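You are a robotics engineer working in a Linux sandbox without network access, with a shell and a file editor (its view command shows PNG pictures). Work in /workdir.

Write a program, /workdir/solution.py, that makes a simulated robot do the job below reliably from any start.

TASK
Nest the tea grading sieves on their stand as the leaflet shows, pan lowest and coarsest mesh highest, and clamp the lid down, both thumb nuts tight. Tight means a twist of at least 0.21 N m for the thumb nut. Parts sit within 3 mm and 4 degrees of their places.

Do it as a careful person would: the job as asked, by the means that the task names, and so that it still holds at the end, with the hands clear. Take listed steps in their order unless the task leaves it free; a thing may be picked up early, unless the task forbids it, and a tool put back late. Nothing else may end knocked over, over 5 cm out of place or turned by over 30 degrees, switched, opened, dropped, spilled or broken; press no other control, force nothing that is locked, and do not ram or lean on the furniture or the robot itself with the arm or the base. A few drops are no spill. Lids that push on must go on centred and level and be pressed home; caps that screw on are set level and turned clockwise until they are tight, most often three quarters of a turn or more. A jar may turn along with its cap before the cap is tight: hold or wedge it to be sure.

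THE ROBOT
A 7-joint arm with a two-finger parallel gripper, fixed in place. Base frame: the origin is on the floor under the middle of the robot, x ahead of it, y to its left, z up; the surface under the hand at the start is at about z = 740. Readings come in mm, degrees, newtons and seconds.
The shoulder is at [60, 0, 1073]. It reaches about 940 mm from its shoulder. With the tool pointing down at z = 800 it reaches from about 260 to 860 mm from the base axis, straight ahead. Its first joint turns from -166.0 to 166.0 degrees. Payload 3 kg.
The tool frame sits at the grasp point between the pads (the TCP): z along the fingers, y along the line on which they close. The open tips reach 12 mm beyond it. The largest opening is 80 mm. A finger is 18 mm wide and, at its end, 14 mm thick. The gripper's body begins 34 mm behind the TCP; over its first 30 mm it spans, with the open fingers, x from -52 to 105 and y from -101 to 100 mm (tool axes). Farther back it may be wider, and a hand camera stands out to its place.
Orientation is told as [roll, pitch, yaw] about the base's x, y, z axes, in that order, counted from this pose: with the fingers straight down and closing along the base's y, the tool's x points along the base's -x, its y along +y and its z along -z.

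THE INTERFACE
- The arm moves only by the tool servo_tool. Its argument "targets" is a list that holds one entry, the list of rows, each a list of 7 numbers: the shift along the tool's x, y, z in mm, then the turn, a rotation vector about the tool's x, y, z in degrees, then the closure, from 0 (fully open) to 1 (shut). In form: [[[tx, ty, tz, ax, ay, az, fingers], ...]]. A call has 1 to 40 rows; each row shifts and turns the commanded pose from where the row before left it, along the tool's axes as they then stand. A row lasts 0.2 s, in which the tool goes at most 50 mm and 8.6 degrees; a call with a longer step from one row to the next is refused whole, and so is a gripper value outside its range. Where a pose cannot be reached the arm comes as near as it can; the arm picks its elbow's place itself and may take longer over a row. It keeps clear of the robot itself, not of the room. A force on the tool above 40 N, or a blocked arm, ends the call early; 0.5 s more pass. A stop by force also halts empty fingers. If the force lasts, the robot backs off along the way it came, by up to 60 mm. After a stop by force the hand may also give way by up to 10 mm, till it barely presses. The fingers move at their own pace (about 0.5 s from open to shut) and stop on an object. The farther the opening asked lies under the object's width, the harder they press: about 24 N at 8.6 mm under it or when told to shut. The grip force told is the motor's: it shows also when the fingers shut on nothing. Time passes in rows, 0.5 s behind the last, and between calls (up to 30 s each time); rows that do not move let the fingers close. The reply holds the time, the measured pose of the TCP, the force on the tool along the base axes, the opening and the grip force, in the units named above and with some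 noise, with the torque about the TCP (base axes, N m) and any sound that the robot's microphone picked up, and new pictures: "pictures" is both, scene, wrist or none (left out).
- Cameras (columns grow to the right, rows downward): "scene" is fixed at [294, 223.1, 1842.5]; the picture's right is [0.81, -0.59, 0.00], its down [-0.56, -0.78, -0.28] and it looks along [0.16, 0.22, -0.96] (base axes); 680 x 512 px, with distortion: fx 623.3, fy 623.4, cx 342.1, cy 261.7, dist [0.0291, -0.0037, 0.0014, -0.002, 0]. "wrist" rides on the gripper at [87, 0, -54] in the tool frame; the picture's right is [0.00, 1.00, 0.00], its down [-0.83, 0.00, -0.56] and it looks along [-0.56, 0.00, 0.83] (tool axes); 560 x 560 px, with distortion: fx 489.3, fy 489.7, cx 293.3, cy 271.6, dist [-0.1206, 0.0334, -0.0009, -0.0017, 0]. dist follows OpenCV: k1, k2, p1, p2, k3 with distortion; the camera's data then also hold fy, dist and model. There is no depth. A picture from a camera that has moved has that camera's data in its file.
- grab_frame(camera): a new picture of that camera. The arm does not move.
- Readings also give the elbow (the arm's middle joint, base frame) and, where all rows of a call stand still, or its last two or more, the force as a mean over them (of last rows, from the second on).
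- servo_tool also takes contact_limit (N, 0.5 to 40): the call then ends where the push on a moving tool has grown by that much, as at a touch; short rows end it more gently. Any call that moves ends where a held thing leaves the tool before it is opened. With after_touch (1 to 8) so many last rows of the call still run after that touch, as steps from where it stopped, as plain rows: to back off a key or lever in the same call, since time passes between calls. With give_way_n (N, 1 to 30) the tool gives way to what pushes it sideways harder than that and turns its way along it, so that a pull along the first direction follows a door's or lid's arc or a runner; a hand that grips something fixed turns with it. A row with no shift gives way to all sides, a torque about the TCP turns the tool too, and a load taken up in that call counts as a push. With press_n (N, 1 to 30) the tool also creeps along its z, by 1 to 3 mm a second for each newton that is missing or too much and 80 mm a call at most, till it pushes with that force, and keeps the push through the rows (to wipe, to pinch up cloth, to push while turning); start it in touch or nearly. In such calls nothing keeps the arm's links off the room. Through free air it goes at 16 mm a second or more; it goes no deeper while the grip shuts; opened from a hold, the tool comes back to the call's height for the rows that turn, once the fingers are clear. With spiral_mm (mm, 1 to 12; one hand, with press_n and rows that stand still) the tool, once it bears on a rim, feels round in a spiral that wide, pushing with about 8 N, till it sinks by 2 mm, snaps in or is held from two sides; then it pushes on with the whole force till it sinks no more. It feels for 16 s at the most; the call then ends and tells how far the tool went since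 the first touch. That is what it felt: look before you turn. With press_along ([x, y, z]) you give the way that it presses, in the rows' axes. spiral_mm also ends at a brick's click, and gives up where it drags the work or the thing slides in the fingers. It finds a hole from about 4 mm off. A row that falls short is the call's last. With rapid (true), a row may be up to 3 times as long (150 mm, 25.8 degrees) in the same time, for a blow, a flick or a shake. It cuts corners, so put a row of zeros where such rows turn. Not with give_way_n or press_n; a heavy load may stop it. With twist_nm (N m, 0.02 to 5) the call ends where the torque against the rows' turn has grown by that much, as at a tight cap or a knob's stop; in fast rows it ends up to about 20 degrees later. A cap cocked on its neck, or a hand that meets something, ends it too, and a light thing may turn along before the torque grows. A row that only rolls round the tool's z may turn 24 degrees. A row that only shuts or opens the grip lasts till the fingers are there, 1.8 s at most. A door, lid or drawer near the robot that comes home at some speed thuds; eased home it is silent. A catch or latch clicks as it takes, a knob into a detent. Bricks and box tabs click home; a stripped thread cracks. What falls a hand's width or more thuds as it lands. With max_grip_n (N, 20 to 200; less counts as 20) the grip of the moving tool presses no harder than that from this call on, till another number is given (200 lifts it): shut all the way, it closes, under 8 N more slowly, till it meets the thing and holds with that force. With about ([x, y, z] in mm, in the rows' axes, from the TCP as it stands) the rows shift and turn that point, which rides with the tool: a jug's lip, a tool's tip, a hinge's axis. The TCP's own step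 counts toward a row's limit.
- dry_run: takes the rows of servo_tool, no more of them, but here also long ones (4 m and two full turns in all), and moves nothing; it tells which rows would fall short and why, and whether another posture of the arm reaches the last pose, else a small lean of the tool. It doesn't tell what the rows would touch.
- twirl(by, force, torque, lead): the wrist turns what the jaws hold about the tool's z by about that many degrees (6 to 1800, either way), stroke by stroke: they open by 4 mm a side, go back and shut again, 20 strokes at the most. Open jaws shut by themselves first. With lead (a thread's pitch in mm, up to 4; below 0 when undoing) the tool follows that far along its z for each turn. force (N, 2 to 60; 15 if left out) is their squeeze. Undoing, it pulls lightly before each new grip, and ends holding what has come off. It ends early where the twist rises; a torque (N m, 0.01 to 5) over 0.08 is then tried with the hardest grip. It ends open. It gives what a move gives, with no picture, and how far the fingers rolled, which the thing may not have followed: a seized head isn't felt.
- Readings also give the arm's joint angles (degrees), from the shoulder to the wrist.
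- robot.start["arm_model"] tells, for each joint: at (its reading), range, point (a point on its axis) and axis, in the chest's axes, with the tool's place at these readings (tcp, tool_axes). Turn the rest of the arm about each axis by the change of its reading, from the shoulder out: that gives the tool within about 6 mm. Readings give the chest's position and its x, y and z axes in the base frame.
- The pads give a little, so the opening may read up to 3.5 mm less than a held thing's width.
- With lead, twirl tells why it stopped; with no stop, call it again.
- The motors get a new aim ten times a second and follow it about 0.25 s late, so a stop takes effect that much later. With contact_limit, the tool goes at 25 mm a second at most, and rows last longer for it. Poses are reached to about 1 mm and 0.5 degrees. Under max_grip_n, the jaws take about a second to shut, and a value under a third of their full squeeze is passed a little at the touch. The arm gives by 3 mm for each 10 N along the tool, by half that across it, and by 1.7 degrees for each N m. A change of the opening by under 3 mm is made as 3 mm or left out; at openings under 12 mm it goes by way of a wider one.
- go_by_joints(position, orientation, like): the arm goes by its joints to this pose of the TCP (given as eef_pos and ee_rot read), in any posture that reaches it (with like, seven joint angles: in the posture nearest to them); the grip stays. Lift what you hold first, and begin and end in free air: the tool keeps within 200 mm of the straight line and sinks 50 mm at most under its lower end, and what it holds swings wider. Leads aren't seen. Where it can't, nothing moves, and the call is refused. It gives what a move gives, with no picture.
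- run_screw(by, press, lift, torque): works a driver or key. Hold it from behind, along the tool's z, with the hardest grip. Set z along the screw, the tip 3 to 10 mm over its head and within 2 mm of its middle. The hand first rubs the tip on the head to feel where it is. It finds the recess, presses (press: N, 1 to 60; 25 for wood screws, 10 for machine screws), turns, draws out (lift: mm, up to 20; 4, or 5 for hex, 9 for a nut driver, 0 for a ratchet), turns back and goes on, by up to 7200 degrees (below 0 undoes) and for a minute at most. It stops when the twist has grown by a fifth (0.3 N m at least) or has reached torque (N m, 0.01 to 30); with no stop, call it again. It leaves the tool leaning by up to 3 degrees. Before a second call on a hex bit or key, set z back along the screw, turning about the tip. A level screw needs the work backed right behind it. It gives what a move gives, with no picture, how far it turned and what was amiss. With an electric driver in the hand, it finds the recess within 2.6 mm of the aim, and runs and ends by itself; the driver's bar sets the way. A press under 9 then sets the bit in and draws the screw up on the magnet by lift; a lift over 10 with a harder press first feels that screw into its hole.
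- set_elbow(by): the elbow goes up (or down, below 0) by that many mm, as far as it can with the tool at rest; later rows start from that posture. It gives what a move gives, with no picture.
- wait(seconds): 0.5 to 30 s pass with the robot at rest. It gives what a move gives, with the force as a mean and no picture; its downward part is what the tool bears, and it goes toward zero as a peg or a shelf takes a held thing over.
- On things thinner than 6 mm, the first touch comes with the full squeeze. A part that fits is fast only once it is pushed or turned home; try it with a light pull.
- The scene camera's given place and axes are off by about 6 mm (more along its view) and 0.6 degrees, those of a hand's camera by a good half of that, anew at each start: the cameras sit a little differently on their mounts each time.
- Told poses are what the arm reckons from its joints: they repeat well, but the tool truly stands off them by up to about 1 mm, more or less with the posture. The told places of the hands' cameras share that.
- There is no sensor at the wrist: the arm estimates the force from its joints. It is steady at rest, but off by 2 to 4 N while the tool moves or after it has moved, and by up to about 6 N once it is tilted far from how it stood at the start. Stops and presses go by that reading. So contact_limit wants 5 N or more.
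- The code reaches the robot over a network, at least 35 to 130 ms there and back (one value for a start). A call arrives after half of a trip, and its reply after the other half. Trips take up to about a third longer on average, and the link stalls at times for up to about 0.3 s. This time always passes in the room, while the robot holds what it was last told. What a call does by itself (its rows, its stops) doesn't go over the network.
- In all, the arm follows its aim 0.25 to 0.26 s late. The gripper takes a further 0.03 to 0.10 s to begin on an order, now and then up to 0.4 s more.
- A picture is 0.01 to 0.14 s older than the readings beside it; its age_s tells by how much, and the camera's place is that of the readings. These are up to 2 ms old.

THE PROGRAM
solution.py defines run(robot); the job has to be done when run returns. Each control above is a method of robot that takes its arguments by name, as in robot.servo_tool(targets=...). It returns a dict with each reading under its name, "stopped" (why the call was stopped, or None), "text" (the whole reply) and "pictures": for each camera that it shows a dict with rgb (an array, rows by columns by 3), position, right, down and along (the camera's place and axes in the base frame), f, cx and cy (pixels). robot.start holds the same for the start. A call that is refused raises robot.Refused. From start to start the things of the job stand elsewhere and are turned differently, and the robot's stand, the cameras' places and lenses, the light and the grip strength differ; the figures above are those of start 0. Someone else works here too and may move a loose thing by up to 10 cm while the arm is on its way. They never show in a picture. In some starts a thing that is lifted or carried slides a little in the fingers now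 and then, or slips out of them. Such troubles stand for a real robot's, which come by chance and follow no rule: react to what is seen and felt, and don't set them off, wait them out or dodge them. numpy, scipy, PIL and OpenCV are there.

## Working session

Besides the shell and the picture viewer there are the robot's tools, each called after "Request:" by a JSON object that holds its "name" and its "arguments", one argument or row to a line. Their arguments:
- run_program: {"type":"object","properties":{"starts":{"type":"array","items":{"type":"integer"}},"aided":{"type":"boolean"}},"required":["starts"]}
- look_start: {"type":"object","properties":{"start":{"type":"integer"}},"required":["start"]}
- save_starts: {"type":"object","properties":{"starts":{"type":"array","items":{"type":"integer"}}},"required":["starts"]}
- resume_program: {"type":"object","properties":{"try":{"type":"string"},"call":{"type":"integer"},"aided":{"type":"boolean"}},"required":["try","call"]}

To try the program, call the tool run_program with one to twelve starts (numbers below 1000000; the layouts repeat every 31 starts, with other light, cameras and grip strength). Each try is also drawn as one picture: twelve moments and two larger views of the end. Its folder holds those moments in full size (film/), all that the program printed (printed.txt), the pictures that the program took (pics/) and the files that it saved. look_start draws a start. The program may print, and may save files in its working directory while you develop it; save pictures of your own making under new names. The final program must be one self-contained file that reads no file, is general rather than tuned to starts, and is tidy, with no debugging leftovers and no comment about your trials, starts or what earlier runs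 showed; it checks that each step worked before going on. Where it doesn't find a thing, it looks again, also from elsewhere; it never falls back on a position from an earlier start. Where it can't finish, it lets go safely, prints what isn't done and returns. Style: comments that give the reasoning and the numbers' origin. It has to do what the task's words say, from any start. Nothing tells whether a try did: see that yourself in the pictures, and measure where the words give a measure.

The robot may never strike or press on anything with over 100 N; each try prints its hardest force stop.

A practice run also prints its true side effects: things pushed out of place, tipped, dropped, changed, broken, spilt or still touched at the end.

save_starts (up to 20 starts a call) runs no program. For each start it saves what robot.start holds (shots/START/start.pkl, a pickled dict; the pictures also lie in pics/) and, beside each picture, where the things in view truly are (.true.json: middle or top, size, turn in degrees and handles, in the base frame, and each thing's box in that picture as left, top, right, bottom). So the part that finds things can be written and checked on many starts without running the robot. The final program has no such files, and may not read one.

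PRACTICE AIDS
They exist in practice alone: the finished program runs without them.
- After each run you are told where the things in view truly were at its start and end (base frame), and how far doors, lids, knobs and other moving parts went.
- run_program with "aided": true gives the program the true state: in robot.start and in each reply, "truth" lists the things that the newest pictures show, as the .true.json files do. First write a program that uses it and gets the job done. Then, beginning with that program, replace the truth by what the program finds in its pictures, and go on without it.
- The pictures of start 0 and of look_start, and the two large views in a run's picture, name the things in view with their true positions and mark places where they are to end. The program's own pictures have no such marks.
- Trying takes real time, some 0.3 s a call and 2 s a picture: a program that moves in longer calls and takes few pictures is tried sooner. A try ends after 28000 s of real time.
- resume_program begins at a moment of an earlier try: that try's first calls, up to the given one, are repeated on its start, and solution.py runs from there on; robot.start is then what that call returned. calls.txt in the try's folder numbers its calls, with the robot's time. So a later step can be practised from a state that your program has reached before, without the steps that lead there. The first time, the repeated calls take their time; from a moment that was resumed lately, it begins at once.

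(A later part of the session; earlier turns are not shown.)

```bash
cd /workdir && cat src/c_plan.py
```

```text
# ----------------------------------------------------------------------------------------------
# Room to move: the hand is a set of boxes and capsules, what stands about is a cloud of balls
# ----------------------------------------------------------------------------------------------
# (x, y and z ranges in the tool's axes), from the robot's description and pictures of the hand.
HAND_BOXES = np.array([
    [[-24, 24], [-104, 104], [-62, -34]],      # the body, thinner at its lower end
    [[-35, 35], [-104, 104], [-152, -62]],     # the body, and the grip on the last link
    [[-53, -20], [-19, 19], [-98, -34]],       # the box on its back
    [[70, 112], [-17, 17], [-86, -39]],        # the camera
    [[30, 80], [-8, 8], [-112, -62]],          # the camera's stalk
], float)
HAND_CORNERS = np.vstack([grid(*box) for box in HAND_BOXES])
HIGH = TABLE + 330.0    # travel by the joints may sink 50 mm; the tips then still clear the 260 mm leaflet
TIGHT = 3.0             # with less clearance than this, the hand goes by touch
LEANS = (-30.0, 45.0)   # leaning further, the camera or the box on the hand's back meets the table before the tips
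RING_OPENING, LID_OPENING, BAR_OPENING, NUT_OPENING = 22.0, 62.0, 46.0, 44.0    # 6 to 10 mm of room a side

# Half the width, half the length and the height of each kind of part.
SIZES = {
    "pan": (RING_RADIUS, RING_RADIUS, RING_HEIGHT),
    "sieve": (RING_RADIUS, RING_RADIUS, RING_HEIGHT),
    "lid": (RING_RADIUS, RING_RADIUS, LID_HEIGHT),
    "nut": (NUT_RADIUS, NUT_RADIUS, NUT_HEIGHT),
    "bar": (BAR_WIDTH / 2, BAR_LENGTH / 2, BAR_HEIGHT),
    "rest": (REST_WIDTH / 2, REST_LENGTH / 2, REST_HEIGHT),
}


def box_distance(points, boxes):
    """The least distance from each point to the boxes, below 0 inside one."""
    out = np.abs(points[:, None] - boxes.mean(2)) - (boxes[..., 1] - boxes[..., 0]) / 2
    return (np.linalg.norm(np.maximum(out, 0), axis=2) + np.minimum(out.max(2), 0)).min(1)


def line_distance(points, a, b):
    share = np.clip((points - a) @ (b - a) / ((b - a) @ (b - a)), 0, 1)
    return np.linalg.norm(points - a - share[:, None] * (b - a), axis=1)


def balls(points, radius):
    return np.c_[points, np.full(len(points), float(radius))]


def board(along, across):
    """Points of the leaflet in its own frame, from their places on the leaning sheet."""
    return grid(along, across, [0]) @ turn([0, 1, 0], -LEAFLET_LEAN).T


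def lean_for(held):
    """How far the tool has to lean, about the line on which the jaws close, for its load to be upright."""
    return float(np.degrees(np.arctan2(held.R[0, 2], -held.R[2, 2])))


class Part:
    """A loose thing. Its pose has the origin under its middle, z up, and y along a bar."""

    def __init__(self, kind, pose):
        self.kind = kind
        self.name = kind        # a sieve's name gains its colour once that has been seen
        self.pose = pose
        self.placed = False

    def outline(self):
        """Points on its edges and its top, in its own frame."""
        x, y, top = SIZES[self.kind]
        if self.kind in ("bar", "rest"):
            return grid(np.linspace(-x, x, 3), np.linspace(-y, y, int(y / 5)), [0, top])
        if self.kind == "lid":
            return np.vstack([circle(x, LID_PLATE), circle(36, LID_PLATE, 18), circle(KNOB_RADIUS, top, 14)])
        if self.kind == "nut":
            return np.vstack([circle(x, top, 16), circle(x, BOSS_HEIGHT, 16), circle(BOSS_RADIUS, 0, 8)])
        return np.vstack([circle(x, top, 52), circle(x, top / 3, 52), circle(x / 2, top, 8)])

    @property
    def lowest(self):
        return min(self.pose.p[2], self.pose.apply(self.outline())[:, 2].min())

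    @property
    def fallen(self):
        return self.pose.R[2, 2] < np.cos(np.radians(30.0))

    def distance(self, points):
        """From points given in its own frame to its hull."""
        x, y, top = SIZES[self.kind]
        if self.kind in ("bar", "rest"):
            return box_distance(points, np.array([[[-x, x], [-y, y], [0, top]]]))
        out = np.c_[np.hypot(points[:, 0], points[:, 1]) - x, np.abs(points[:, 2] - top / 2) - top / 2]
        return np.linalg.norm(np.maximum(out, 0), axis=1) + np.minimum(out.max(1), 0)

    def overlaps(self, other):
        """Whether the two would stand in the same place, so that one must be a wrong or an old sighting."""
        if "rest" in (self.kind, other.kind):
            return False
        return any(a.distance(upright(a.pose.p, a.pose.yaw).local([b.pose.p]) * [1, 1, 0])[0] < SIZES[b.kind][0] / 2
                   for a, b in ((self, other), (other, self)))

    def shown(self, view):
        """The share of its outline that a picture shows. A bar is as good as hidden without both its holes."""
        holes = self.pose.apply(grid([0], [-POST_OFFSET, POST_OFFSET], [BAR_HEIGHT]))
        if self.kind == "bar" and not view.inside(view.project(holes), 2.0).all():
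            return 0.0
        return view.inside(view.project(self.pose.apply(self.outline())), 2.0).mean()


class Grip:
    """A way to hold a part: the tool's pose, the part's pose in the tool, and the opening on the way there."""

    def __init__(self, pose, held, opening, cost):
        self.pose, self.held, self.opening, self.cost = pose, held, opening, cost
        self.room = None        # the least clearance on the way down to it, once that is worked out


class Room:
    """What is known to stand on the table, and the plans that keep the arm clear of it."""

    def __init__(self, kin):
        self.kin = kin
        self.stand = None      # origin under the seat's middle, x away from the robot, y through the posts
        self.leaflet = None    # origin in the middle of its lower edge, x towards its back
        self.parts = []

    def seat(self, level):
        """The foot of the part at this level of the stack: the pan's is 0, the lid's 6."""
        return self.stand.shifted(UP * (PLATE_HEIGHT + level * PITCH))

    def stud(self, side):
        """The top of the left (1) or the right (-1) stud."""
        return self.stand @ Pose([0.0, side * POST_OFFSET, STUD_TOP])

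    def cloud(self, without=None):
        """Everything but one part. The bar's rest is left out with it: the fingers stay above the rest."""
        found = [balls(part.pose.apply(part.outline()), 1.0) for part in self.parts
                 if part is not without and not (part.kind == "rest" and without and without.kind == "bar")]
        plate = grid(np.linspace(-1, 1, 12) * PLATE_WIDTH / 2, np.linspace(-1, 1, 18) * PLATE_LENGTH / 2,
                     [PLATE_HEIGHT])
        posts = grid([0], [-POST_OFFSET, POST_OFFSET], np.arange(POST_SHOULDER - POST_RADIUS, PLATE_HEIGHT, -7))
        studs = grid([0], [-POST_OFFSET, POST_OFFSET], np.arange(STUD_TOP - STUD_RADIUS, POST_SHOULDER, -5))
        found += [balls(self.stand.apply(plate), 0.0), balls(self.stand.apply(posts), POST_RADIUS),
                  balls(self.stand.apply(studs), STUD_RADIUS)]
        if self.leaflet is not None:
            sheet = board(np.linspace(0, LEAFLET_LENGTH, 21), np.linspace(-1, 1, 29) * LEAFLET_WIDTH / 2)
            found.append(balls(self.leaflet.apply(sheet), 8.0))    # its place is known to about that much
        return np.vstack(found)

    def clearance(self, pose, opening, cloud, load=None):
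        """The least gap between the cloud and the hand, the wrist and the load (a part and its pose in the tool)."""
        least = pose.apply(HAND_CORNERS)[:, 2].min() - TABLE
        cloud = cloud[np.hypot(*(cloud[:, :2] - pose.p[:2]).T) < 330.0]
        if not len(cloud):
            return least
        points = cloud[:, :3]
        # A finger is 18 by 14 mm at its end and 27 mm thick at its root.
        fingers = [[[-10, 10], sorted([s * opening / 2, s * (opening / 2 + thick)]), z]
                   for s in (-1, 1) for thick, z in ((14, [-7, 12]), (27, [-34, -7]))]
        gaps = box_distance(pose.local(points), np.vstack([HAND_BOXES, fingers]))
        # The last two links stand along the tool. The forearm's fork passes the wrist's centre on the left.
        wrist, forearm = self.kin.wrist(pose)
        left = unit(np.cross(pose.R[:, 2], wrist - pose.p))
        for a, b, radius in ((pose.apply([0, 0, -150]), pose.apply([0, 0, -250]), 48.0),
                             (pose.apply([0, 0, -210]), wrist, 55.0),
                             (wrist, wrist + 75.0 * left, 62.0),
                             (wrist + 75.0 * left, wrist + 260.0 * forearm, 62.0)):
            gaps = np.minimum(gaps, line_distance(points, a, b) - radius)
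        if load is not None:
            part, held = load
            gaps = np.minimum(gaps, part.distance((pose @ held).local(points)))
        return min(least, float((gaps - cloud[:, 3]).min()))

    def way_clearance(self, poses, opening, cloud, load=None, needed=-np.inf):
        """The least clearance along a way; gives up as soon as that is under what is needed."""
        least = np.inf
        for pose in poses[:1] + steps(poses, 14.0, 7.0):
            if not self.kin.within_reach(pose):
                return -np.inf
            least = min(least, self.clearance(pose, opening, cloud, load))
            if least < needed:
                break
        return least

    def above(self, pose, z):
        """The pose at another height, drawn in or out where that would be beyond the arm's reach."""
        stretch, outward = self.kin.stretch(pose), heading(self.kin.azimuth(pose.p))
        pose = pose.at(z)
        for _ in range(120):
            if self.kin.stretch(pose) > np.clip(stretch, 700.0, 710.0):
                pose = pose.shifted(-3.0 * outward)
            elif self.kin.stretch(pose) < np.clip(stretch, 227.0, 245.0):
                pose = pose.shifted(3.0 * outward)
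            else:
                break
        return pose

    def column(self, pose):
        """The way up from a pose to the height of travel. A tool that leans far backs out from under the stack."""
        heights = [z for z in pose.p[2] + np.array([40.0, 90.0, 140.0, 220.0]) if z < HIGH - 5.0]
        back = at_height(pose.R[:, 2] / pose.R[2, 2], 0.0) * (pose.tilt > 25.0)
        return [pose] + [self.above(pose.shifted(back * np.clip(z - pose.p[2] - 40.0, 0.0, 100.0)), z)
                         for z in heights + [max(HIGH, pose.p[2])]]

    def best(self, options, cloud, needed=TIGHT, ample=14.0):
        """The option with the least cost, counting a lack of room as one, that can be reached from above."""
        choice, lowest = None, np.inf
        for grip in sorted(options, key=lambda option: option.cost):
            if grip.cost >= lowest:
                break
            enough = max(needed, ample - (lowest - grip.cost))
            if self.way_clearance([grip.pose], grip.opening, cloud) < enough:
                continue
            way = self.column(grip.pose)
            grip.room = self.way_clearance(way, grip.opening, cloud, needed=enough)
            cost = grip.cost + max(0.0, ample - grip.room) + 6.0 * max(0.0, TIGHT - grip.room)
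            if (grip.room >= enough and cost < lowest
                    and all(self.kin.inverse(pose) is not None for pose in (way[0], way[-1]))):
                choice, lowest = grip, cost
        return choice

    def strain(self, pose):
        """A cost for poses near the ends of the elbow's or the last joint's range, where the arm follows badly."""
        stretch = self.kin.stretch(pose)
        return (0.3 * max(0.0, stretch - 690.0, 260.0 - stretch)
                + 0.2 * max(0.0, abs(self.kin.roll(pose) - self.kin.limits[6].mean()) - 135.0))

    def ring_grips(self, part):
        """A ring is wider than the jaws, so one finger goes inside and they pinch its wall.

        Where an upright tool cannot get at it, the tool leans away from the ring's middle. The pads then tip
        the ring up until its wall lies flat on them, so it sits in the hand just the same. Beyond even that
        reach the TCP stays short of the wall, and the inner finger draws the ring in as the jaws shut.
        """
        outward = self.kin.azimuth(part.pose.p) - part.pose.yaw
        # Lean, depth of the TCP under the rim, how far it stays short, and the opening. The pads are 17 mm tall,
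        # so they lie wholly on the wall at a depth of 8. A leaning tool grips higher to keep its low end clear.
        # The wide openings leave the inner tip 5 mm under the rim and the outer one just over the table.
        ways = [(lean, 8 if lean < 11 else 6, 0, RING_OPENING) for lean in (0, 6, 11, 16, 21)]
        ways += [(21, 4, 22, 53), (26, 4, 18, 44), (30, 4, 15, 37)]
        for swing, side, (lean, depth, short, opening) in itertools.product(range(-180, 180, 10), (-1, 1), ways):
            inward = heading(outward + swing)
            square = tool_down(at_height(-WALL_RADIUS * inward, RING_HEIGHT - depth), outward + swing + 90.0 * side)
            pose = part.pose @ Pose(square.p - short * inward, turn(np.cross(inward, UP), lean) @ square.R)
            # Rings are let down by their near wall, so a like grip saves turning on the way.
            twist = abs(self.kin.roll(pose) + 90.0 * side)
            cost = 0.5 * lean + 40.0 * bool(short) + 0.03 * twist + self.strain(pose)
            yield Grip(pose, square.inverse(), opening, cost)

    def round_grips(self, part, height, opening, roll):
        """From above on a knob or a nut, best with the last joint at `roll`.

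        A lean is about the line on which the jaws close, so the part stays upright on the table as they shut.
        """
        outward = self.kin.azimuth(part.pose.p) - part.pose.yaw
        for swing, lean in itertools.product(range(-180, 180, 5), (0, 10, -10, 20, -20, 30, -30, 40, 45, 50)):
            # A leaning finger's corner hangs up to 3 mm lower than its end.
            square = tool_down([0, 0, height + 0.09 * abs(lean)], outward + swing)
            grip = Pose(square.p, square.R @ turn([0, 1, 0], lean))
            pose = part.pose @ grip
            yield Grip(pose, grip.inverse(), opening,
                       (8.0 + 0.5 * abs(lean)) * bool(lean) + 0.03 * abs(self.kin.roll(pose) - roll)
                       + self.strain(pose))

    def righting_grips(self, nut):
        """Across the disc of a nut that has fallen over, leaning so that the hand can turn it back the furthest."""
        disc, axis = nut.pose.apply(DISC), nut.pose.R[:, 2]
        # A leaning finger's corner hangs 15 mm under the TCP.
        point = at_height(disc, max(disc[2] + 5.0, TABLE + 16.5))
        for swing, lean in itertools.product(range(0, 360, 10 if axis[2] < -0.95 else 180), (45, 30, 15, 0, -15, -25)):
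            pose = tool_down(point, bearing(axis) + swing).nudged([0, 0, 0, 0, lean, 0])
            held = pose.inverse() @ nut.pose
            left = abs(lean_for(held) - np.clip(lean_for(held), *LEANS))
            yield Grip(pose, held, NUT_OPENING, 3.0 * left + self.strain(pose))

    def bar_grips(self, part, offsets):
        """Across the bar, the tips 1.5 mm over its underside, so that it can be set on a flat top.

        An offset is towards the camera, which then has the nearer hole in full view.
        """
        for (rank, offset), side in itertools.product(enumerate(offsets), (-1, 1)):
            square = tool_down([0, 0, 13.5], 90.0 * side)
            grip = Pose(square.p + offset * square.R[:, 0], square.R)
            pose = part.pose @ grip
            twist = abs(abs(self.kin.roll(pose)) - 90.0)
            yield Grip(pose, grip.inverse(), BAR_OPENING, rank + 0.01 * twist + self.strain(pose))

    def placings(self, part, held, foot, roll, opening):
        """The tool poses that put a held part on this foot, best with the last joint at `roll`."""
        for yaw in range(0, 360, 180 if part.kind == "bar" else 5):
            pose = foot @ upright([0, 0, 0], yaw) @ held.inverse()
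            # Rings are let down by their near wall: the far one is harder to reach and close to the leaflet.
            if part.kind not in ("pan", "sieve") or (foot.p - pose.p) @ self.stand.R[:, 0] > 40.0:
                yield Grip(pose, held, opening, 0.02 * abs(self.kin.roll(pose) - roll) + self.strain(pose))

    def carry(self, start, goal, part, held, opening):
        """A way for a held part from one pose in free air to another.

        It stays as low as the neighbours allow, so that a part that slips has the least way to fall, and
        rises only in front of its goal. Where no low way is free it goes over the posts.
        """
        cloud, load = self.cloud(part), (part, held)
        needed = min(8.0, min(self.clearance(p, opening, cloud, load) for p in (start, goal)) - 0.5)

        def route(*corners):
            # The last joint cannot go all the way round, so the turn is shared out by that joint's angle.
            points = np.vstack([np.linspace(a, b, 3)[1:] for a, b in zip(corners, corners[1:])])
            run = np.cumsum([gap(a, b) for a, b in zip([corners[0], *points], points)])
            rolls = np.interp(run, [0.0, max(run[-1], 1.0)], [self.kin.roll(start), self.kin.roll(goal)])
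            return [Pose(point, turn(UP, self.kin.azimuth(point) - roll - goal.yaw) @ goal.R)
                    for point, roll in zip(points[:-1], rolls)]

        low = max(start.p[2], TABLE + RING_HEIGHT + 12.0 + max(held.p[2], 12.0))
        top = max(low, goal.p[2])
        first, last = [start, self.above(start, low)], [self.above(goal, top), goal]
        twist = abs(self.kin.roll(start) - self.kin.roll(goal))
        straight = (gap(start.p, goal.p) < 60.0 or top == low) and twist < 120.0
        ways = [[start, self.above(start, top)] + last] if straight else []
        back = -self.stand.R[:, 0] if gap(goal.p, self.stand.p) < 110.0 else np.zeros(3)
        detours = [self.stand.apply([x, y, low - TABLE]) for x in (-150, -220, -290) for y in (-300, -200, 200, 300)]
        for distance, detour in itertools.product((130.0, 170.0), [None] + detours):
            front = goal.shifted(back * distance).at(low)
            middle = (first[-1].p + front.p) / 2 if detour is None else detour
            ways.append(first + route(first[-1].p, middle, front.p) + [front, front.at(top)] + last)
        ways.sort(key=lambda way: sum(np.linalg.norm(a.p - b.p) for a, b in zip(way, way[1:])))
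        up, down = self.column(start), self.column(goal)
        ways.append(up + route(up[-1].p, (up[-1].p + down[-1].p) / 2, down[-1].p) + down[::-1])
        for way in ways:
            if self.way_clearance(way, opening, cloud, load, needed) >= needed:
                return way
        raise Trouble(f"there is no free way for the {part.name}")
```

```bash
cd /workdir && cat src/d_see.py src/e_fit.py
```

```text
# ----------------------------------------------------------------------------------------------
# Pictures, and the rough search for things in them by colour
# ----------------------------------------------------------------------------------------------
# Points of the table's plane from 200 to 960 mm from the shoulder, which is as far as a leaning hand gets.
WORK_AREA = grid(np.arange(-400, 1030, 15), np.arange(-960, 961, 15), [TABLE])
WORK_AREA = WORK_AREA[np.abs(np.hypot(WORK_AREA[:, 0] - 60.0, WORK_AREA[:, 1]) - 580.0) < 380.0]


def ramp(value, zero, one):
    return np.clip((value - zero) / (one - zero), 0.0, 1.0)


def chroma(logs):
    """Hue in degrees (0 red, 120 green) and saturation, from logs less the table's; the paper counts as white."""
    red, blue = np.exp(logs[..., 0] + 0.03), np.exp(logs[..., 1] - 0.13)
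    u, v = 2 * red - 1 - blue, 3 ** 0.5 * (1 - blue)
    return np.degrees(np.arctan2(v, u)), np.hypot(u, v) / (red + 1 + blue)


class View:
    """One picture with its camera. `pose` has x to the right, y down and z along the view."""

    def __init__(self, picture):
        axes = np.array([picture["right"], picture["down"], picture["along"]], float).T
        self.told = self.pose = Pose(picture["position"], Rotation.from_matrix(axes).as_matrix())
        self.focal = np.array([picture["f"], picture.get("fy", picture["f"])], float)
        self.centre = np.array([picture["cx"], picture["cy"]], float)
        self.dist = picture.get("dist", [0.0] * 5)
        self.rgb = np.asarray(picture["rgb"], np.float32)
        self.open = np.ones(self.rgb.shape[:2], np.uint8)    # 0 where the robot itself is in the way
        # Edges are sought with colour counting more than brightness, which shadows and glints change too.
        smooth = cv2.GaussianBlur(self.rgb, (0, 0), 0.7)
        self.smooth = 1.5 * smooth - 1.1 * smooth.mean(2, keepdims=True)
        self.colours = {}

    def project(self, points):
        """Pixel positions; far outside the picture for points that are behind or beside the camera."""
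        local = self.pose.local(points)
        x, y = (local[..., i] / np.maximum(local[..., 2], 1.0) for i in (0, 1))
        k1, k2, p1, p2, k3 = self.dist
        rr = x * x + y * y
        near = np.minimum(rr, 1.5)
        radial = 1 + near * (k1 + near * (k2 + near * k3))
        bent = np.stack([x * radial + 2 * p1 * x * y + p2 * (rr + 2 * x * x),
                         y * radial + 2 * p2 * x * y + p1 * (rr + 2 * y * y)], -1)
        return np.where((local[..., 2:] > 1.0) & (rr[..., None] < 4.0), bent * self.focal + self.centre, -1e3)

    def hide(self, spheres):
        """Mark what these spheres (x, y, z, radius) cover."""
        depths = self.pose.local(spheres[:, :3])[:, 2]
        for pixel, depth, radius in zip(self.project(spheres[:, :3]), depths, spheres[:, 3]):
            if pixel[0] > -1e3:
                size = self.focal[0] * radius / max(depth, radius)
                cv2.circle(self.open, tuple(int(v) for v in pixel), int(size), 0, -1)

    def cover(self, points):
        """Mark what a convex thing with these corners covers."""
        pixels = self.project(points)
        pixels = np.rint(pixels[pixels[:, 0] > -1e3]).astype(np.int32)
        if len(pixels):
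            cv2.fillConvexPoly(self.open, cv2.convexHull(pixels), 0)

    def hide_fingers(self, tool, opening):
        for side in (-1, 1):
            ends = grid([-11, 11], side * (opening / 2 + np.array([-1.5, 16.0])), [13.0])
            roots = grid([-12, 12], side * (opening / 2 + np.array([-1.5, 34.0])), [-34.0])
            self.cover(tool.apply(np.vstack([ends, roots])))

    def read(self, image, pixels):
        """The values of an image at these pixels; NaN outside the picture and on the robot."""
        column, row = (np.rint(pixels[..., i]).astype(int) for i in (0, 1))
        height, width = self.open.shape
        seen = (column >= 0) & (column < width) & (row >= 0) & (row < height)
        column, row = column * seen, row * seen
        values = image[row, column].astype(np.float32)
        values[~(seen & (self.open[row, column] > 0))] = np.nan
        return values

    def inside(self, pixels, margin):
        """Which pixels lie this far inside the picture and not on the robot."""
        within = (pixels > margin).all(-1) & (pixels < np.array(self.open.shape[::-1]) - 1 - margin).all(-1)
        return within & ~np.isnan(self.read(self.open, pixels))

    def sample(self, colour, points):
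        return self.read(self.colours[colour], self.project(points))

    def logs(self, blur):
        """Log red/green, log blue/green and log green: a colour cast or a shadow only adds to these."""
        red, green, blue = cv2.split(np.log(cv2.GaussianBlur(self.rgb, (0, 0), blur) + 2.0))
        return np.dstack([red - green, blue - green, green])

    def classify(self, table):
        """How well each pixel matches each material, from its logs less the table's.

        The materials lie at (0, 0, 0) table, (0.2, -1.0, -0.6) brass, (0.27, -0.07, -0.8) the bar,
        (-0.18, 0.34, -0.9) the stand, (0, 0.04, -0.65) mesh and (-0.03, 0.13, 0.1) paper. The table's own
        spread is 0.01 in colour, and shadows darken it by up to 0.4.
        """
        logs = self.logs(1.0) - np.float32(table)
        red, blue, light = cv2.split(logs)
        hue, saturation = chroma(logs)
        brass = ramp(blue, -0.25, -0.5)
        brown = ramp(red, 0.07, 0.15) * ramp(hue, 30.0, 25.0)
        slate = ramp(blue, 0.17, 0.26) * ramp(red, -0.07, -0.13) * ramp(light, -0.2, -0.4)
        self.colours = {
            "table": ramp(np.hypot(red, blue), 0.09, 0.05) * ramp(light, -0.6, -0.35),
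            "brass": brass, "brown": brown, "slate": slate,
            "grey": ramp(light, -0.2, -0.45) * (1 - brass) * (1 - slate) * (1 - brown / 2),
            "paper": ramp(blue, 0.05, 0.09) * ramp(light, -0.45, -0.25),
            "hue": hue, "saturation": saturation, "band": ramp(saturation, 0.08, 0.27),
        }
        for name in ("brass", "brown", "slate"):
            self.colours["not " + name] = 1 - self.colours[name]


def table_colour(view):
    """The logs of the commonest colour in the table's plane."""
    values = view.read(view.logs(1.5), view.project(WORK_AREA))
    values = values[~np.isnan(values[:, 0])]
    if len(values) < 40:
        raise Trouble("the table is not in view")
    values = values[::1 + len(values) // 1500]
    alike = np.linalg.norm((values[:, None] - values) * [1, 1, 0.1], axis=2) < 0.04
    # The wood is the yellowest of the large surfaces; the floor, the walls and the paper are bluer.
    counts = alike.sum(1)
    common = np.flatnonzero(counts > 0.4 * counts.max())
    rough = values[common, 1].min()
    common = common[values[common, 1] < rough + 0.06]
    return np.median(values[alike[common[counts[common].argmax()]]], axis=0)


def frame(length, width, z, step=12.0):
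    """Points along a rectangle's edges; its length lies along y."""
    x, y = (np.linspace(-size / 2, size / 2, 2 + int(size / step)) for size in (width, length))
    return np.vstack([grid(x, y[[0, -1]], [z]), grid(x[[0, -1]], y, [z])])


def opposite(points):
    """Pairs of points on opposite sides of the middle; a pair matches only as well as its worse point."""
    return np.stack([points, points * [-1, -1, 1]], axis=1)


# For each kind: the spacing of the search, the turns to try, and groups of points of the part, each with the
# material that it should show and the share of it that must. The first group also picks the places to try.
PATTERNS = {
    "stand": (6.0, range(0, 180, 4), [
        ("slate", 0.7, np.vstack([frame(PLATE_LENGTH - 12, PLATE_WIDTH - 12, PLATE_HEIGHT),
                                  frame(PLATE_LENGTH - 50, PLATE_WIDTH - 30, PLATE_HEIGHT, 30.0)])),
        ("not slate", 0.75, frame(PLATE_LENGTH + 20, PLATE_WIDTH + 20, PLATE_HEIGHT / 2)),
        ("table", 0.1, opposite(frame(PLATE_LENGTH + 70, PLATE_WIDTH + 70, 0, 30.0)))]),
    "bar": (3.0, range(0, 180, 3), [
        ("brown", 0.65, frame(BAR_LENGTH - 8, BAR_WIDTH - 12, 20.0)),
        ("not brown", 0.7, frame(BAR_LENGTH + 16, BAR_WIDTH + 18, 15.0)),
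        ("table", 0.1, opposite(frame(BAR_LENGTH + 40, BAR_WIDTH + 50, 0, 30.0)))]),
    "lid": (4.0, [0], [
        ("brass", 0.65, np.vstack([circle(47, LID_PLATE, 24), circle(37, LID_PLATE, 18)])),
        ("not brass", 0.7, circle(13, LID_HEIGHT, 10)),
        ("not brass", 0.7, circle(62, LID_PLATE / 2, 24))]),
    "pan": (4.0, [0], [
        ("brass", 0.8, np.vstack([circle(47, 20, 24), circle(33, 20, 12)])),
        ("brass", 0.8, circle(13, LID_HEIGHT, 10)),
        ("not brass", 0.6, circle(64, RING_HEIGHT / 2, 24))]),
    "sieve": (4.0, [0], [
        ("grey", 0.6, np.vstack([circle(46, 20, 24), circle(33, 20, 16), circle(15, 20, 8)])),
        ("not brass", 0.8, circle(36, 20, 12)),
        ("table", 0.15, opposite(circle(68, RING_HEIGHT / 2, 30)))]),
    "nut": (2.0, [0], [
        ("brass", 0.6, circle(11, NUT_HEIGHT - 2, 12)),
        ("not brass", 0.8, circle(26, NUT_HEIGHT / 2, 16)),
        ("table", 0.15, opposite(circle(30, NUT_HEIGHT / 2, 16)))]),
}


def match(view, groups, places, yaws):
    """The score of a pattern at each place with its best turn (0 where it does not fit), and that turn."""
    scores = np.zeros((len(yaws), len(places)))
    for row, yaw in zip(scores, yaws):
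        alive = np.arange(len(places))
        for colour, least, points in groups:
            pattern = points.reshape(len(points), -1, 3) @ turn(UP, yaw).T
            values = view.sample(colour, places[alive, None, None] + pattern).min(2)
            seen = (~np.isnan(values)).sum(1)
            share = np.nansum(values, axis=1) / np.maximum(seen, 1)
            fits = (share >= least) & (seen >= (0.6 if points.ndim == 2 else 0.3) * len(points))
            row[alive] = np.where(fits, row[alive] + share / len(groups), 0.0)
            alive = alive[fits]
    return scores.max(0), np.asarray(yaws)[scores.argmax(0)]


def detect(view, kind, within=np.inf):
    """The likely poses of things of a kind that stand within this distance of the camera, the best first."""
    spacing, yaws, groups = PATTERNS[kind]
    area = WORK_AREA[view.inside(view.project(WORK_AREA), 0.0) & (np.hypot(*(WORK_AREA - view.pose.p).T[:2]) < within)]
    if not len(area):
        return []
    places = grid(*(np.arange(area[:, i].min(), area[:, i].max(), spacing) for i in (0, 1)), [TABLE])
    colour, _, points = groups[0]
    probes = [[0, 0, points[0, 2]]] if len(yaws) > 1 else points[:12:4]
    hits = sum(view.sample(colour, places + probe) > 0.4 for probe in probes)
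    places = places[hits > 0]
    scores, turns = match(view, groups, places, yaws)
    found = []
    while len(scores) and scores.max() > 0:
        best = scores.argmax()
        distance = np.linalg.norm(places - places[best], axis=1)
        # The score has a flat top, so its middle is taken.
        top = (distance < 20.0) & (scores > scores[best] - 0.015)
        found.append(upright(places[top].mean(0), turns[best]))
        scores[distance < {"nut": 28.0, "bar": 150.0}.get(kind, 90.0)] = 0.0
    return found


def detect_leaflet(view, stand):
    """The leaflet stands behind the stand: paper inside its border, the table before and beside it."""
    half = LEAFLET_WIDTH / 2
    groups = [("paper", 0.5, np.vstack([board([5], np.linspace(5 - half, half - 5, 20)),
                                        board(np.linspace(5, 150, 8), [5 - half, half - 5])])),
              ("paper", 0.4, board(np.linspace(20, 160, 5), np.linspace(20 - half, half - 20, 9))),
              ("table", 0.3, np.vstack([grid([-12], np.linspace(-half, half, 16), [0]),
                                        board(np.linspace(0, 150, 8), [-12 - half, half + 12])]))]
    places = stand.apply(grid(np.arange(80, 260, 6), np.arange(-240, 241, 6), [0]))
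    scores, turns = match(view, groups, places, stand.yaw + np.arange(-40, 41, 3))
    best = scores.argmax()
    return upright(places[best], turns[best]) if scores[best] > 0 else None


def arm_spheres(kin, angles):
    """Spheres that cover the robot at these joint angles."""
    tool, points, _ = kin.forward(np.asarray(angles, float))
    chain = [kin.shoulder - UP * 330.0, kin.shoulder, points[3], points[5], tool.apply([0, 0, -210]),
             tool.apply([0, 0, -90])]
    links = np.vstack([np.linspace(a, b, 8) for a, b in zip(chain, chain[1:])])
    hand = tool.apply([[0, -65, -75], [0, 65, -75], [0, -35, -15], [0, 35, -15], [75, 0, -70]])
    return np.vstack([balls(links, 105.0), balls(hand, 55.0)])


# ----------------------------------------------------------------------------------------------
# Exact poses: the edges that a thing should show are fitted to those in the picture
# ----------------------------------------------------------------------------------------------
class Edge:
    """Points on an edge, with its direction and the way out across it.

    With a material, the edge is taken only where that lies inside and not outside. One without is
    used in the last rounds of a fit alone, when it can no longer be mistaken for its neighbour.
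    """

    def __init__(self, points, along, out, material):
        self.points, self.material = np.asarray(points, float), material
        self.along, self.out = (np.broadcast_to(v, self.points.shape) for v in (along, out))


def arc(eye, radius, z, side, material=None, out=(1, 0), centre=(0, 0, 0)):
    """The part of a level circle that `eye` sees; `out` is given as (radial, upward).

    side: "near" or "far" as an outer wall there faces the eye or not, "all", or "inside" for what shows
    of a ring's inner wall through its opening.
    """
    radial = circle(1.0, 0.0, int(np.clip(4 * radius, 30, 150)))
    points = radial * radius + UP * z
    sight = eye - centre - points
    facing = (radial * sight).sum(1) / np.linalg.norm(sight, axis=1)
    if side == "inside":
        crossing = points + sight * (RING_HEIGHT - z) / np.maximum(sight[:, 2:], 1.0)
        keep = (facing < -0.15) & (np.hypot(crossing[:, 0], crossing[:, 1]) < RING_INSIDE)
    else:
        keep = {"near": facing > 0.12, "far": facing < -0.03, "all": facing < 2.0}[side]
    radial = radial[keep]
    return Edge(points[keep] + centre, np.cross(UP, radial), out[0] * radial + out[1] * UP, material)


def flanks(eye, radius, low, high, material=None, centre=(0, 0, 0)):
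    """The two upright outlines of a cylinder; there are none from nearly overhead."""
    sight = eye - centre
    spread = np.degrees(np.arccos(min(1.0, radius / max(np.hypot(sight[0], sight[1]), 1e-6))))
    heights = np.linspace(low, high, 2 + int((high - low) / 4) if spread > 20.0 else 0)
    radial = np.repeat([heading(bearing(sight) + s * spread) for s in (-1, 1)], len(heights), axis=0)
    return Edge(radial * radius + np.outer(np.tile(heights, 2), UP) + centre, UP, radial, material)


def box_outline(eye, half_x, half_y, low, high, material):
    """The outline of a box: those of its upper and lower edges where just one of the two faces shows."""
    edges = []
    for out, reach, span in (((1, 0, 0), half_x, half_y), ((-1, 0, 0), half_x, half_y),
                             ((0, 1, 0), half_y, half_x), ((0, -1, 0), half_y, half_x)):
        out = np.array(out, float)
        along = np.cross(UP, out)
        points = out * reach + np.outer(np.linspace(3 - span, span - 3, 20 + int(span / 5)), along)
        edges += [Edge(points + UP * z, along, out + up * UP, material)
                  for z, up in ((low, -1), (high, 1)) if (eye @ out > reach) != (up * (eye[2] - z) > 0)]
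    return edges


def stand_edges(eye):
    # The plate's edges are rounded, so its outline lies between 5.5 and 13 mm.
    edges = box_outline(eye, PLATE_WIDTH / 2, PLATE_LENGTH / 2, 5.5, 13.0, "slate")
    edges.append(arc(eye, SEAT_RADIUS, SEAT_TOP, "all"))
    for centre in grid([0], [-POST_OFFSET, POST_OFFSET], [0]):
        edges += [flanks(eye, POST_RADIUS, 90.0, POST_SHOULDER - 4, centre=centre),
                  arc(eye, POST_RADIUS, POST_SHOULDER, "near", centre=centre),
                  flanks(eye, STUD_RADIUS, POST_SHOULDER + 12, STUD_TOP - 4, centre=centre),
                  arc(eye, STUD_TIP, STUD_TOP, "near", centre=centre)]
    return edges


def rim_edges(eye, material):
    return [arc(eye, RING_RADIUS, RING_HEIGHT, "far", material), arc(eye, RING_RADIUS, RING_HEIGHT, "near"),
            arc(eye, RING_INSIDE, RING_HEIGHT - RIM_BEVEL, "far")]


def sieve_edges(eye):
    return rim_edges(eye, None) + [
        arc(eye, radius, z, side, "band", (0, out))
        for radius, side, heights in ((RING_RADIUS, "near", OUTER_BAND), (RING_INSIDE, "inside", INNER_BAND))
        for z, out in zip(heights, (-1, 1))]


def pan_edges(eye):
    return rim_edges(eye, "brass") + [arc(eye, RING_RADIUS, SKIRT, "near", "brass")]


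def lid_edges(eye):
    return [arc(eye, RING_RADIUS - 0.3, LID_PLATE, "far", "brass"), arc(eye, RING_RADIUS - 0.3, SKIRT, "near", "brass"),
            arc(eye, KNOB_RADIUS, LID_HEIGHT, "far", "not brass"), arc(eye, KNOB_RADIUS, LID_HEIGHT, "near"),
            arc(eye, KNOB_RADIUS, LID_PLATE + 0.8, "near", "not brass")]


def bar_edges(eye):
    edges = box_outline(eye, BAR_WIDTH / 2, BAR_LENGTH / 2, 0.5, BAR_HEIGHT, "brown")
    if abs(unit(eye)[2]) > 0.2:
        edges += [arc(eye, BAR_HOLE, BAR_HEIGHT if eye[2] > 0 else 0.0, "all", centre=centre)
                  for centre in grid([0], [-POST_OFFSET, POST_OFFSET], [0])]
    return edges


def nut_edges(eye):
    """From any side, as a nut may have fallen over: the joint outline of its disc and its boss, and its hole."""
    # The disc's faces end halfway between the crests and the roots of its ribs.
    disc, boss = (NUT_RADIUS - 0.7, NUT_RADIUS, BOSS_HEIGHT, NUT_HEIGHT), (BOSS_RADIUS, BOSS_RADIUS, 0.0, BOSS_HEIGHT)
    edges = []
    for (radius, crest, low, high), (other, _, other_low, other_high) in ((disc, boss), (boss, disc)):
        for edge in (arc(eye, radius, high, "far" if eye[2] > high else "near", "brass", (1, 1)),
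                     arc(eye, radius, low, "far" if eye[2] < low else "near", "brass", (1, -1)),
                     flanks(eye, crest, low + 1, high - 1, "brass")):
            # A point is on the joint outline if the line of sight through it misses the other cylinder.
            sight = edge.points[:, None] + np.arange(-30, 31)[:, None] * unit(eye)
            free = ((np.hypot(sight[..., 0], sight[..., 1]) > other + 0.5)
                    | (sight[..., 2] < other_low - 0.5) | (sight[..., 2] > other_high + 0.5)).all(1)
            edges.append(Edge(edge.points[free], edge.along[free], edge.out[free], "brass"))
    if abs(unit(eye)[2]) > 0.3:
        edges.append(arc(eye, NUT_HOLE, NUT_HEIGHT if eye[2] > 0 else 0.0, "all"))
    return edges


EDGES = {"stand": stand_edges, "sieve": sieve_edges, "pan": pan_edges, "lid": lid_edges, "bar": bar_edges,
         "nut": nut_edges}


def find_edges(view, pose, edges, reach):
    """Looks across each edge point for the edge in the picture, up to `reach` pixels away.

    Returns the points that are in view, their pixels and unit normals there, how far along the normal the
    edge was found (NaN for none), and whether their edge has a material.
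    """
    materials = np.concatenate([np.full(len(edge.points), edge.material or "") for edge in edges])
    points, along, out = (np.vstack([getattr(edge, name) for edge in edges]) for name in ("points", "along", "out"))
    pixels = view.project(pose.apply(points))
    seen = view.inside(pixels, 4.0)
    materials, points, along, out, pixels = (a[seen] for a in (materials, points, along, out, pixels))
    if not seen.any():
        return points, pixels, pixels, np.zeros(0), materials != ""
    tangent = view.project(pose.apply(points + 0.3 * along)) - pixels
    normal = tangent[:, ::-1] * [1, -1] / np.maximum(np.linalg.norm(tangent, axis=1), 1e-9)[:, None]
    normal *= np.where(((view.project(pose.apply(points + 0.3 * out)) - pixels) * normal).sum(1) < 0, -1, 1)[:, None]
    # Samples lie half a pixel apart; the contrast is taken over 2 pixels, the material over 5.
    offsets = np.arange(-np.ceil(2 * reach) - 6, np.ceil(2 * reach) + 7) / 2
    line = (pixels[:, None] + offsets[:, None] * normal[:, None]).astype(np.float32)

    def profile(image, rows=slice(None)):
        return cv2.remap(image, line[rows], None, cv2.INTER_LINEAR, borderMode=cv2.BORDER_REPLICATE)

    colour = profile(view.smooth)
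    contrast = np.linalg.norm(colour[:, 7:-3] - colour[:, 3:-7], axis=2)
    peaks = (contrast[:, 1:-1] >= contrast[:, :-2]) & (contrast[:, 1:-1] > contrast[:, 2:]) & (contrast[:, 1:-1] > 5.0)
    score = peaks * np.sqrt(contrast[:, 1:-1]) * np.exp(-0.5 * (offsets[6:-6] / reach) ** 2)
    for material in set(materials) - {""}:
        share = profile(view.colours[material], materials == material)
        score[materials == material] *= ramp(share[:, 1:-11] - share[:, 11:-1], 0.2, 0.7)
    row, best = np.arange(len(score)), score.argmax(1)
    before, at, after = (contrast[row, best + i] for i in range(3))
    found = offsets[6:-6][best] + 0.25 * (after - before) / np.maximum(2 * at - before - after, 1e-6)
    return points, pixels, normal, np.where(score[row, best] > 0, found, np.nan), materials != ""


def fit(kind, arrange, spread, reaches, start=None):
    """Finds the numbers that make the edges of a thing lie on the seen ones.

    arrange(numbers) gives a list of (view, pose of the thing). `spread` is how far from 0 each number is
    expected to be, and `reaches` how many mm each round looks for the edges. Returns the numbers and a score:
    the share of the edge points that then lie on a seen edge.
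    """
    spread = np.asarray(spread, float)
    numbers = np.zeros(len(spread)) if start is None else np.array(start, float)
    for reach in reaches:
        matches, scales = [], []
        for view, pose in arrange(numbers):
            eye = pose.local(view.pose.p)
            edges = EDGES[kind](eye)
            scale = view.focal[0] / np.median(np.linalg.norm(np.vstack([e.points for e in edges]) - eye, axis=1))
            edges = [edge for edge in edges if edge.material or reach <= 1.0 or reach * scale <= 3.0]
            matches.append(find_edges(view, pose, edges, max(2.0, reach * scale)))
            scales.append(np.full(len(matches[-1][0]), scale))
        pixels, normal, found, sure = (np.concatenate([match[i] for match in matches]) for i in (1, 2, 3, 4))
        scales, good = np.concatenate(scales), ~np.isnan(found)
        if good.sum() < 12:
            return numbers, 0.0
        slopes = np.empty((len(found), len(numbers)))
        for i, step in enumerate(0.02 * np.eye(len(numbers))):
            moved = [view.project(pose.apply(points))
                     for (view, pose), (points, *_) in zip(arrange(numbers + step), matches)]
            slopes[:, i] = ((np.vstack(moved) - pixels) * normal).sum(1) / 0.02
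        J, wanted, change = slopes[good], found[good], np.zeros(len(numbers))
        for width in np.geomspace(reach, reach / 8, 5):
            # Outliers fade as the width shrinks. Neighbours share their errors, so each counts as 1.5 pixels off.
            misfit = (wanted - J @ change) / np.maximum(width * scales[good], 0.6)
            weights = 1.0 / (1.5 * (1.0 + misfit ** 2)) ** 2
            change = np.linalg.solve((J.T * weights) @ J + np.diag(spread ** -2),
                                     (J.T * weights) @ wanted - numbers / spread ** 2)
        numbers = numbers + change
    close = np.abs(np.nan_to_num(found - slopes @ change, nan=99.0)) < 1.0 + 0.25 * scales
    # An edge without a material can match by chance, so it counts less. The 10 keeps a few points at the
    # picture's border from scoring well.
    weights = np.where(sure, 1.0, 0.4)
    return numbers, weights[close].sum() / (weights.sum() + 10.0)
```

```bash
cd /workdir && cat src/f_eyes.py
```

```text
# ----------------------------------------------------------------------------------------------
# Keeping track of things
# ----------------------------------------------------------------------------------------------
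BAND_HUES = {"red": 5.0, "orange": 23.0, "yellow": 44.0, "green": 120.0, "blue": -141.0}
KINDS = ("bar", "lid", "pan", "sieve", "nut")
REACHES = (9.0, 5.0, 2.0, 1.0, 0.8, 0.6)
SEEN = 0.42     # the least score of a fit: a part in plain view scores 0.6 to 0.9, a mistake under 0.3

# How far a pose may be off, as shifts along and turns about its own axes.
STANDING = (8.0, 8.0, 0.2, 0.05, 0.05, 4.0)
LOOSE = (12.0, 12.0, 12.0, 10.0, 10.0, 6.0)
ON_STUD = (0.7, 0.7, 5.0, 2.0, 2.0, 1.0)
HELD = (4.0, 1.5, 6.0, 1.5, 4.0, 2.0)       # in the tool's axes: the pads fix y, but a part can slide and swing


def measure(view, kind, pose, spread, shifts=((0, 0, 0),), held=Pose([0, 0, 0])):
    """The score and the pose of the best of the fits that begin at these shifts from a pose.

    The spread and the shifts are along the axes of `pose`, and `held` is the part's pose in those axes.
    """
    def fitted(start, reaches):
        numbers, score = fit(kind, lambda six: [(view, start.nudged(six) @ held)], spread, reaches)
        return score, start.nudged(numbers)

    # A pose that is nearly right is best fitted from close by, where no other edge can draw it away.
    best = fitted(pose, REACHES[2:])
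    for shift in shifts:
        best = max(best, fitted(pose @ Pose(shift), REACHES), key=lambda result: result[0])
    # A fit is held back a little towards where it began, so the best one is begun anew.
    score, pose = max(best, fitted(best[1], REACHES[1:]), key=lambda result: result[0])
    return score, pose @ held


def reconsider_nut(view, score, pose):
    """The given fit of a nut, or a clearly better one with the nut lying on the table in some other way.

    It can stand, lean on its boss and its disc, lie on its rim, or lie upside down.
    """
    spot, best = upright(at_height(pose.apply(DISC), TABLE)), (score + 0.08, pose)
    for yaw, tilt in [(0, 0.0), *itertools.product(range(0, 360, 30), (44.0, 90.0)), (0, 180.0)]:
        nut = Part("nut", Pose([0, 0, 0], turn(UP, yaw) @ turn([0, 1, 0], tilt)))
        resting = nut.pose.shifted(-at_height(nut.pose.apply(DISC), nut.lowest))
        best = max(best, measure(view, "nut", spot, STANDING[:5] + (15.0,), held=resting), key=lambda m: m[0])
    return (score, pose) if best[1] is pose else best


def name_of(view, kind, pose):
    """A sieve is named by the hue of the strongest colours on its bands."""
    if kind != "sieve":
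        return kind
    eye = pose.local(view.pose.p)
    points = pose.apply(np.vstack([arc(eye, RING_RADIUS, z, "near").points for z in (15, 19, 23)]
                                  + [arc(eye, RING_INSIDE, np.mean(INNER_BAND), "inside").points]))
    hues, saturations = view.sample("hue", points), np.nan_to_num(view.sample("saturation", points))
    hues = hues[saturations > max(0.15, np.percentile(saturations, 60))]
    votes = {colour: (np.abs(wrap(hues - hue)) < (9.0 if 0 < hue < 60 else 30.0)).sum()
             for colour, hue in BAND_HUES.items()}
    colour = max(votes, key=votes.get)
    return f"{colour} sieve" if votes[colour] > max(10, 0.6 * len(hues)) else kind


class Eyes:
    def __init__(self, robot, arm, room):
        self.robot, self.arm, self.room = robot, arm, room
        self.mount = np.zeros(6)    # how the hand's camera really sits, against its given pose
        self.table = None           # the table's colour in the hand's camera
        self.scene = None           # the scene camera's latest picture
        self.scene_shift = np.zeros(3)
        self.calibrated = False

    def look(self):
        view = View(self.robot.grab_frame(camera="wrist")["pictures"]["wrist"])
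        view.pose = view.told.nudged(self.mount)
        view.hide_fingers(self.arm.pose, self.arm.width)
        view.classify(table_colour(view) if self.table is None else self.table)
        return view

    def look_down(self):
        self.scene = view = View(self.robot.grab_frame(camera="scene")["pictures"]["scene"])
        view.pose = view.told.shifted(self.scene_shift)
        view.hide(arm_spheres(self.arm.kin, self.arm.reply["joint angles"]))
        view.classify(table_colour(view))
        return view

    def cover_posts(self, view):
        for side in (-1, 1):
            post = np.vstack([circle(POST_RADIUS + 1, z, 8) for z in (PLATE_HEIGHT, POST_SHOULDER)]
                             + [circle(STUD_RADIUS + 1, STUD_TOP, 8)])
            view.cover(self.room.stand.apply(post + [0, side * POST_OFFSET, 0]))

    def cover_stack(self, view):
        for part in self.room.parts:
            if part.placed:
                view.cover(part.pose.apply(part.outline()))

    # ---- the stand ---------------------------------------------------------------------------
    def spot_stand(self, view):
        """Its rough pose, or None. It looks the same from both sides, so x is taken away from the robot."""
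        for pose in detect(view, "stand"):
            away = self.arm.kin.azimuth(pose.p)
            return upright(pose.p, away + wrap(pose.yaw - away, 180.0))
        return None

    def calibrate(self, views):
        """Views from all round give the stand's pose and the mount of the hand's camera together."""
        self.table = np.median([table_colour(view) for view in views], axis=0)
        for view in views:
            view.classify(self.table)
        spotted = [pose for pose in map(self.spot_stand, views) if pose and gap(pose.p, self.room.stand.p) < 120.0]
        if not spotted:
            raise Trouble("the stand is not in the hand's pictures")
        rough = upright(np.median([pose.p for pose in spotted], axis=0), np.median([pose.yaw for pose in spotted]))

        def arrange(numbers):
            for view in views:
                view.pose = view.told.nudged(numbers[:6])
            return [(view, rough @ upright([*numbers[6:8], 0], numbers[8])) for view in views]

        numbers, score = fit("stand", arrange, (4, 4, 4, 0.5, 0.5, 0.5, 20, 20, 5), (14, 8, 4, 2.5, 2, 1.5, 1.5))
        if score < 0.5:
            raise Trouble("the stand could not be measured")
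        self.mount, self.room.stand, self.calibrated = numbers[:6], arrange(numbers)[0][1], True
        # The scene camera is off by a centimetre or two at the table; the stand shows by how much.
        seen = self.spot_stand(self.scene)
        if seen and gap(seen.p, self.room.stand.p) < 50.0:
            self.scene_shift = self.scene_shift + self.room.stand.p - seen.p
            self.scene.pose = self.scene.told.shifted(self.scene_shift)
        leaflets = (detect_leaflet(view, self.room.stand) for view in [self.scene] + views)
        self.room.leaflet = next((pose for pose in leaflets if pose), None)

    def follow_stand(self, view):
        """Measures the stand again and takes the stack along if it has been moved. Returns whether it is seen."""
        self.cover_stack(view)
        score, pose = measure(view, "stand", self.room.stand, STANDING)
        if score < SEEN:
            score, pose = measure(view, "stand", self.spot_stand(view) or self.room.stand, STANDING)
        change = upright(at_height(pose.p, TABLE), pose.yaw) @ self.room.stand.inverse()
        if score >= SEEN and (gap(pose.p, self.room.stand.p) > 1.5 or pose.angle_to(self.room.stand) > 0.8):
            self.room.stand = change @ self.room.stand
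            for part in self.room.parts:
                if part.placed:
                    part.pose = change @ part.pose
        return score >= SEEN

    # ---- loose things ------------------------------------------------------------------------
    def take_stock(self, view):
        """Enters what a picture roughly shows and is not yet known; a closer look confirms it later."""
        self.cover_stack(view)
        for kind in KINDS:
            for pose in detect(view, kind):
                new = Part(kind, pose)
                if not any(new.overlaps(part) for part in self.room.parts):
                    self.room.parts.append(new)

    def guess(self, name):
        """A loose part of this name, else a sieve whose colour has not been seen yet, else None.

        The one nearest to the stand comes first, since it gets harder to reach as the stand fills.
        """
        loose = sorted((part for part in self.room.parts if not part.placed),
                       key=lambda part: gap(part.pose.p, self.room.stand.p))
        named = [part for part in loose if part.name == name]
        return next(iter(named or [part for part in loose if name.endswith(part.name)]), None)

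    def observe(self, view):
        """Enters the parts in a picture from high up, in place of what was believed of them. Returns them."""
        self.cover_posts(view)
        self.cover_stack(view)
        seen = []
        for kind in KINDS:
            for rough in detect(view, kind, 420.0):
                levels = (TABLE, TABLE + REST_HEIGHT) if kind == "bar" else (TABLE,)
                score, pose = max((measure(view, kind, rough.at(z), STANDING) for z in levels), key=lambda m: m[0])
                if kind == "nut" and score < 0.75:
                    score, pose = reconsider_nut(view, score, pose)
                part = Part(kind, pose)
                if score < 0.55:
                    # It may have been dropped onto the edge of something.
                    other, pose = measure(view, kind, rough, LOOSE, grid([-8, 8], [-8, 8], [10]))
                    if other > max(score + 0.15, 0.55) and TABLE - 3.0 < pose.p[2] < TABLE + 45.0:
                        score, part.pose = other, pose
                if score >= SEEN and part.shown(view) > 0.7 and not any(part.overlaps(p) for p in seen):
                    part.name = name_of(view, kind, part.pose)
                    seen.append(part)
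        placed = {part.name for part in self.room.parts if part.placed and part.kind != "nut"}
        seen = [part for part in seen if part.name not in placed | {"sieve"}]

        def outdated(old):
            bare = np.nan_to_num(view.sample("table", old.pose.apply(old.outline()))).mean() > 0.8
            return bare or any(old.overlaps(new) or old.name == new.name != "nut" for new in seen)

        self.room.parts = seen + [old for old in self.room.parts
                                  if old.placed or old.kind == "rest" or not outdated(old)]
        # The bar's rest is hidden under it, and stays behind when the bar is taken.
        if not any(part.kind == "rest" for part in self.room.parts):
            self.room.parts += [Part("rest", part.pose.at(TABLE)) for part in seen
                                if part.kind == "bar" and part.pose.p[2] > TABLE + REST_HEIGHT / 2]
        return seen

    def locate(self, part, view, spread=STANDING, shifts=((0, 0, 0),)):
        """Measures a part near its believed pose. Returns whether it is there."""
        level = upright(part.pose.p, part.pose.yaw)
        score, pose = measure(view, part.kind, level, spread, shifts, level.inverse() @ part.pose)
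        if part.kind == "nut" and score < 0.75 and part.lowest < TABLE + 3.0:
            score, pose = reconsider_nut(view, score, pose)
        there = score >= SEEN and name_of(view, part.kind, pose) == part.name
        if there:
            part.pose = pose
        return there

    def in_hand(self, part, held):
        """The pose of a part in the hand; it may have slid down since it was `held`."""
        tool = self.arm.pose
        score, pose = measure(self.look(), part.kind, tool, HELD, grid([0], [0], [0, 4, 8, 12]), held)
        if score < 0.3:
            raise Trouble(f"the {part.name} sits askew in the hand")
        return tool.inverse() @ pose

    def lid_offset(self, lid, nuts, view):
        """The way from the lid under the bar to the middle between the nuts, all measured in one picture."""
        there = [self.locate(nut, view) for nut in nuts]
        for part in self.room.parts:
            if part.kind in ("bar", "nut") and part.placed:
                view.cover(part.pose.apply(part.outline() * 1.15))
        if not (all(there) and self.locate(lid, view)):
            raise Trouble("the clamped lid could not be measured")
        return at_height(np.mean([nut.pose.p for nut in nuts], axis=0) - lid.pose.p, 0.0)

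    def bare_spots(self, part, now):
        """Yields the places for a part where the table is bare on all sides, the nearest first."""
        room = self.room
        x, y, _ = SIZES[part.kind]
        area = grid(np.linspace(-x - 45, x + 45, 9), np.linspace(-y - 40, y + 40, 19), [0])
        cloud = room.cloud(part)[:, :3]
        spots = [(gap(p, now.p) + 0.5 * abs(twist) + 3.0 * max(0.0, 290.0 - gap(p, room.stand.p)), p, twist)
                 for p in WORK_AREA[::3] for twist in (range(-90, 90, 30) if part.kind == "bar" else [0])
                 if 380.0 < gap(p, room.kin.shoulder) < 680.0 and gap(p, room.stand.p) > 220.0]
        for _, p, twist in sorted(spots, key=lambda spot: spot[0]):
            pose = upright(p, now.yaw + twist)
            if (np.nan_to_num(self.scene.sample("table", pose.apply(area))).mean() > 0.985
                    and part.distance(pose.local(cloud) * [1, 1, 0]).min() > 35.0):
                yield pose
```

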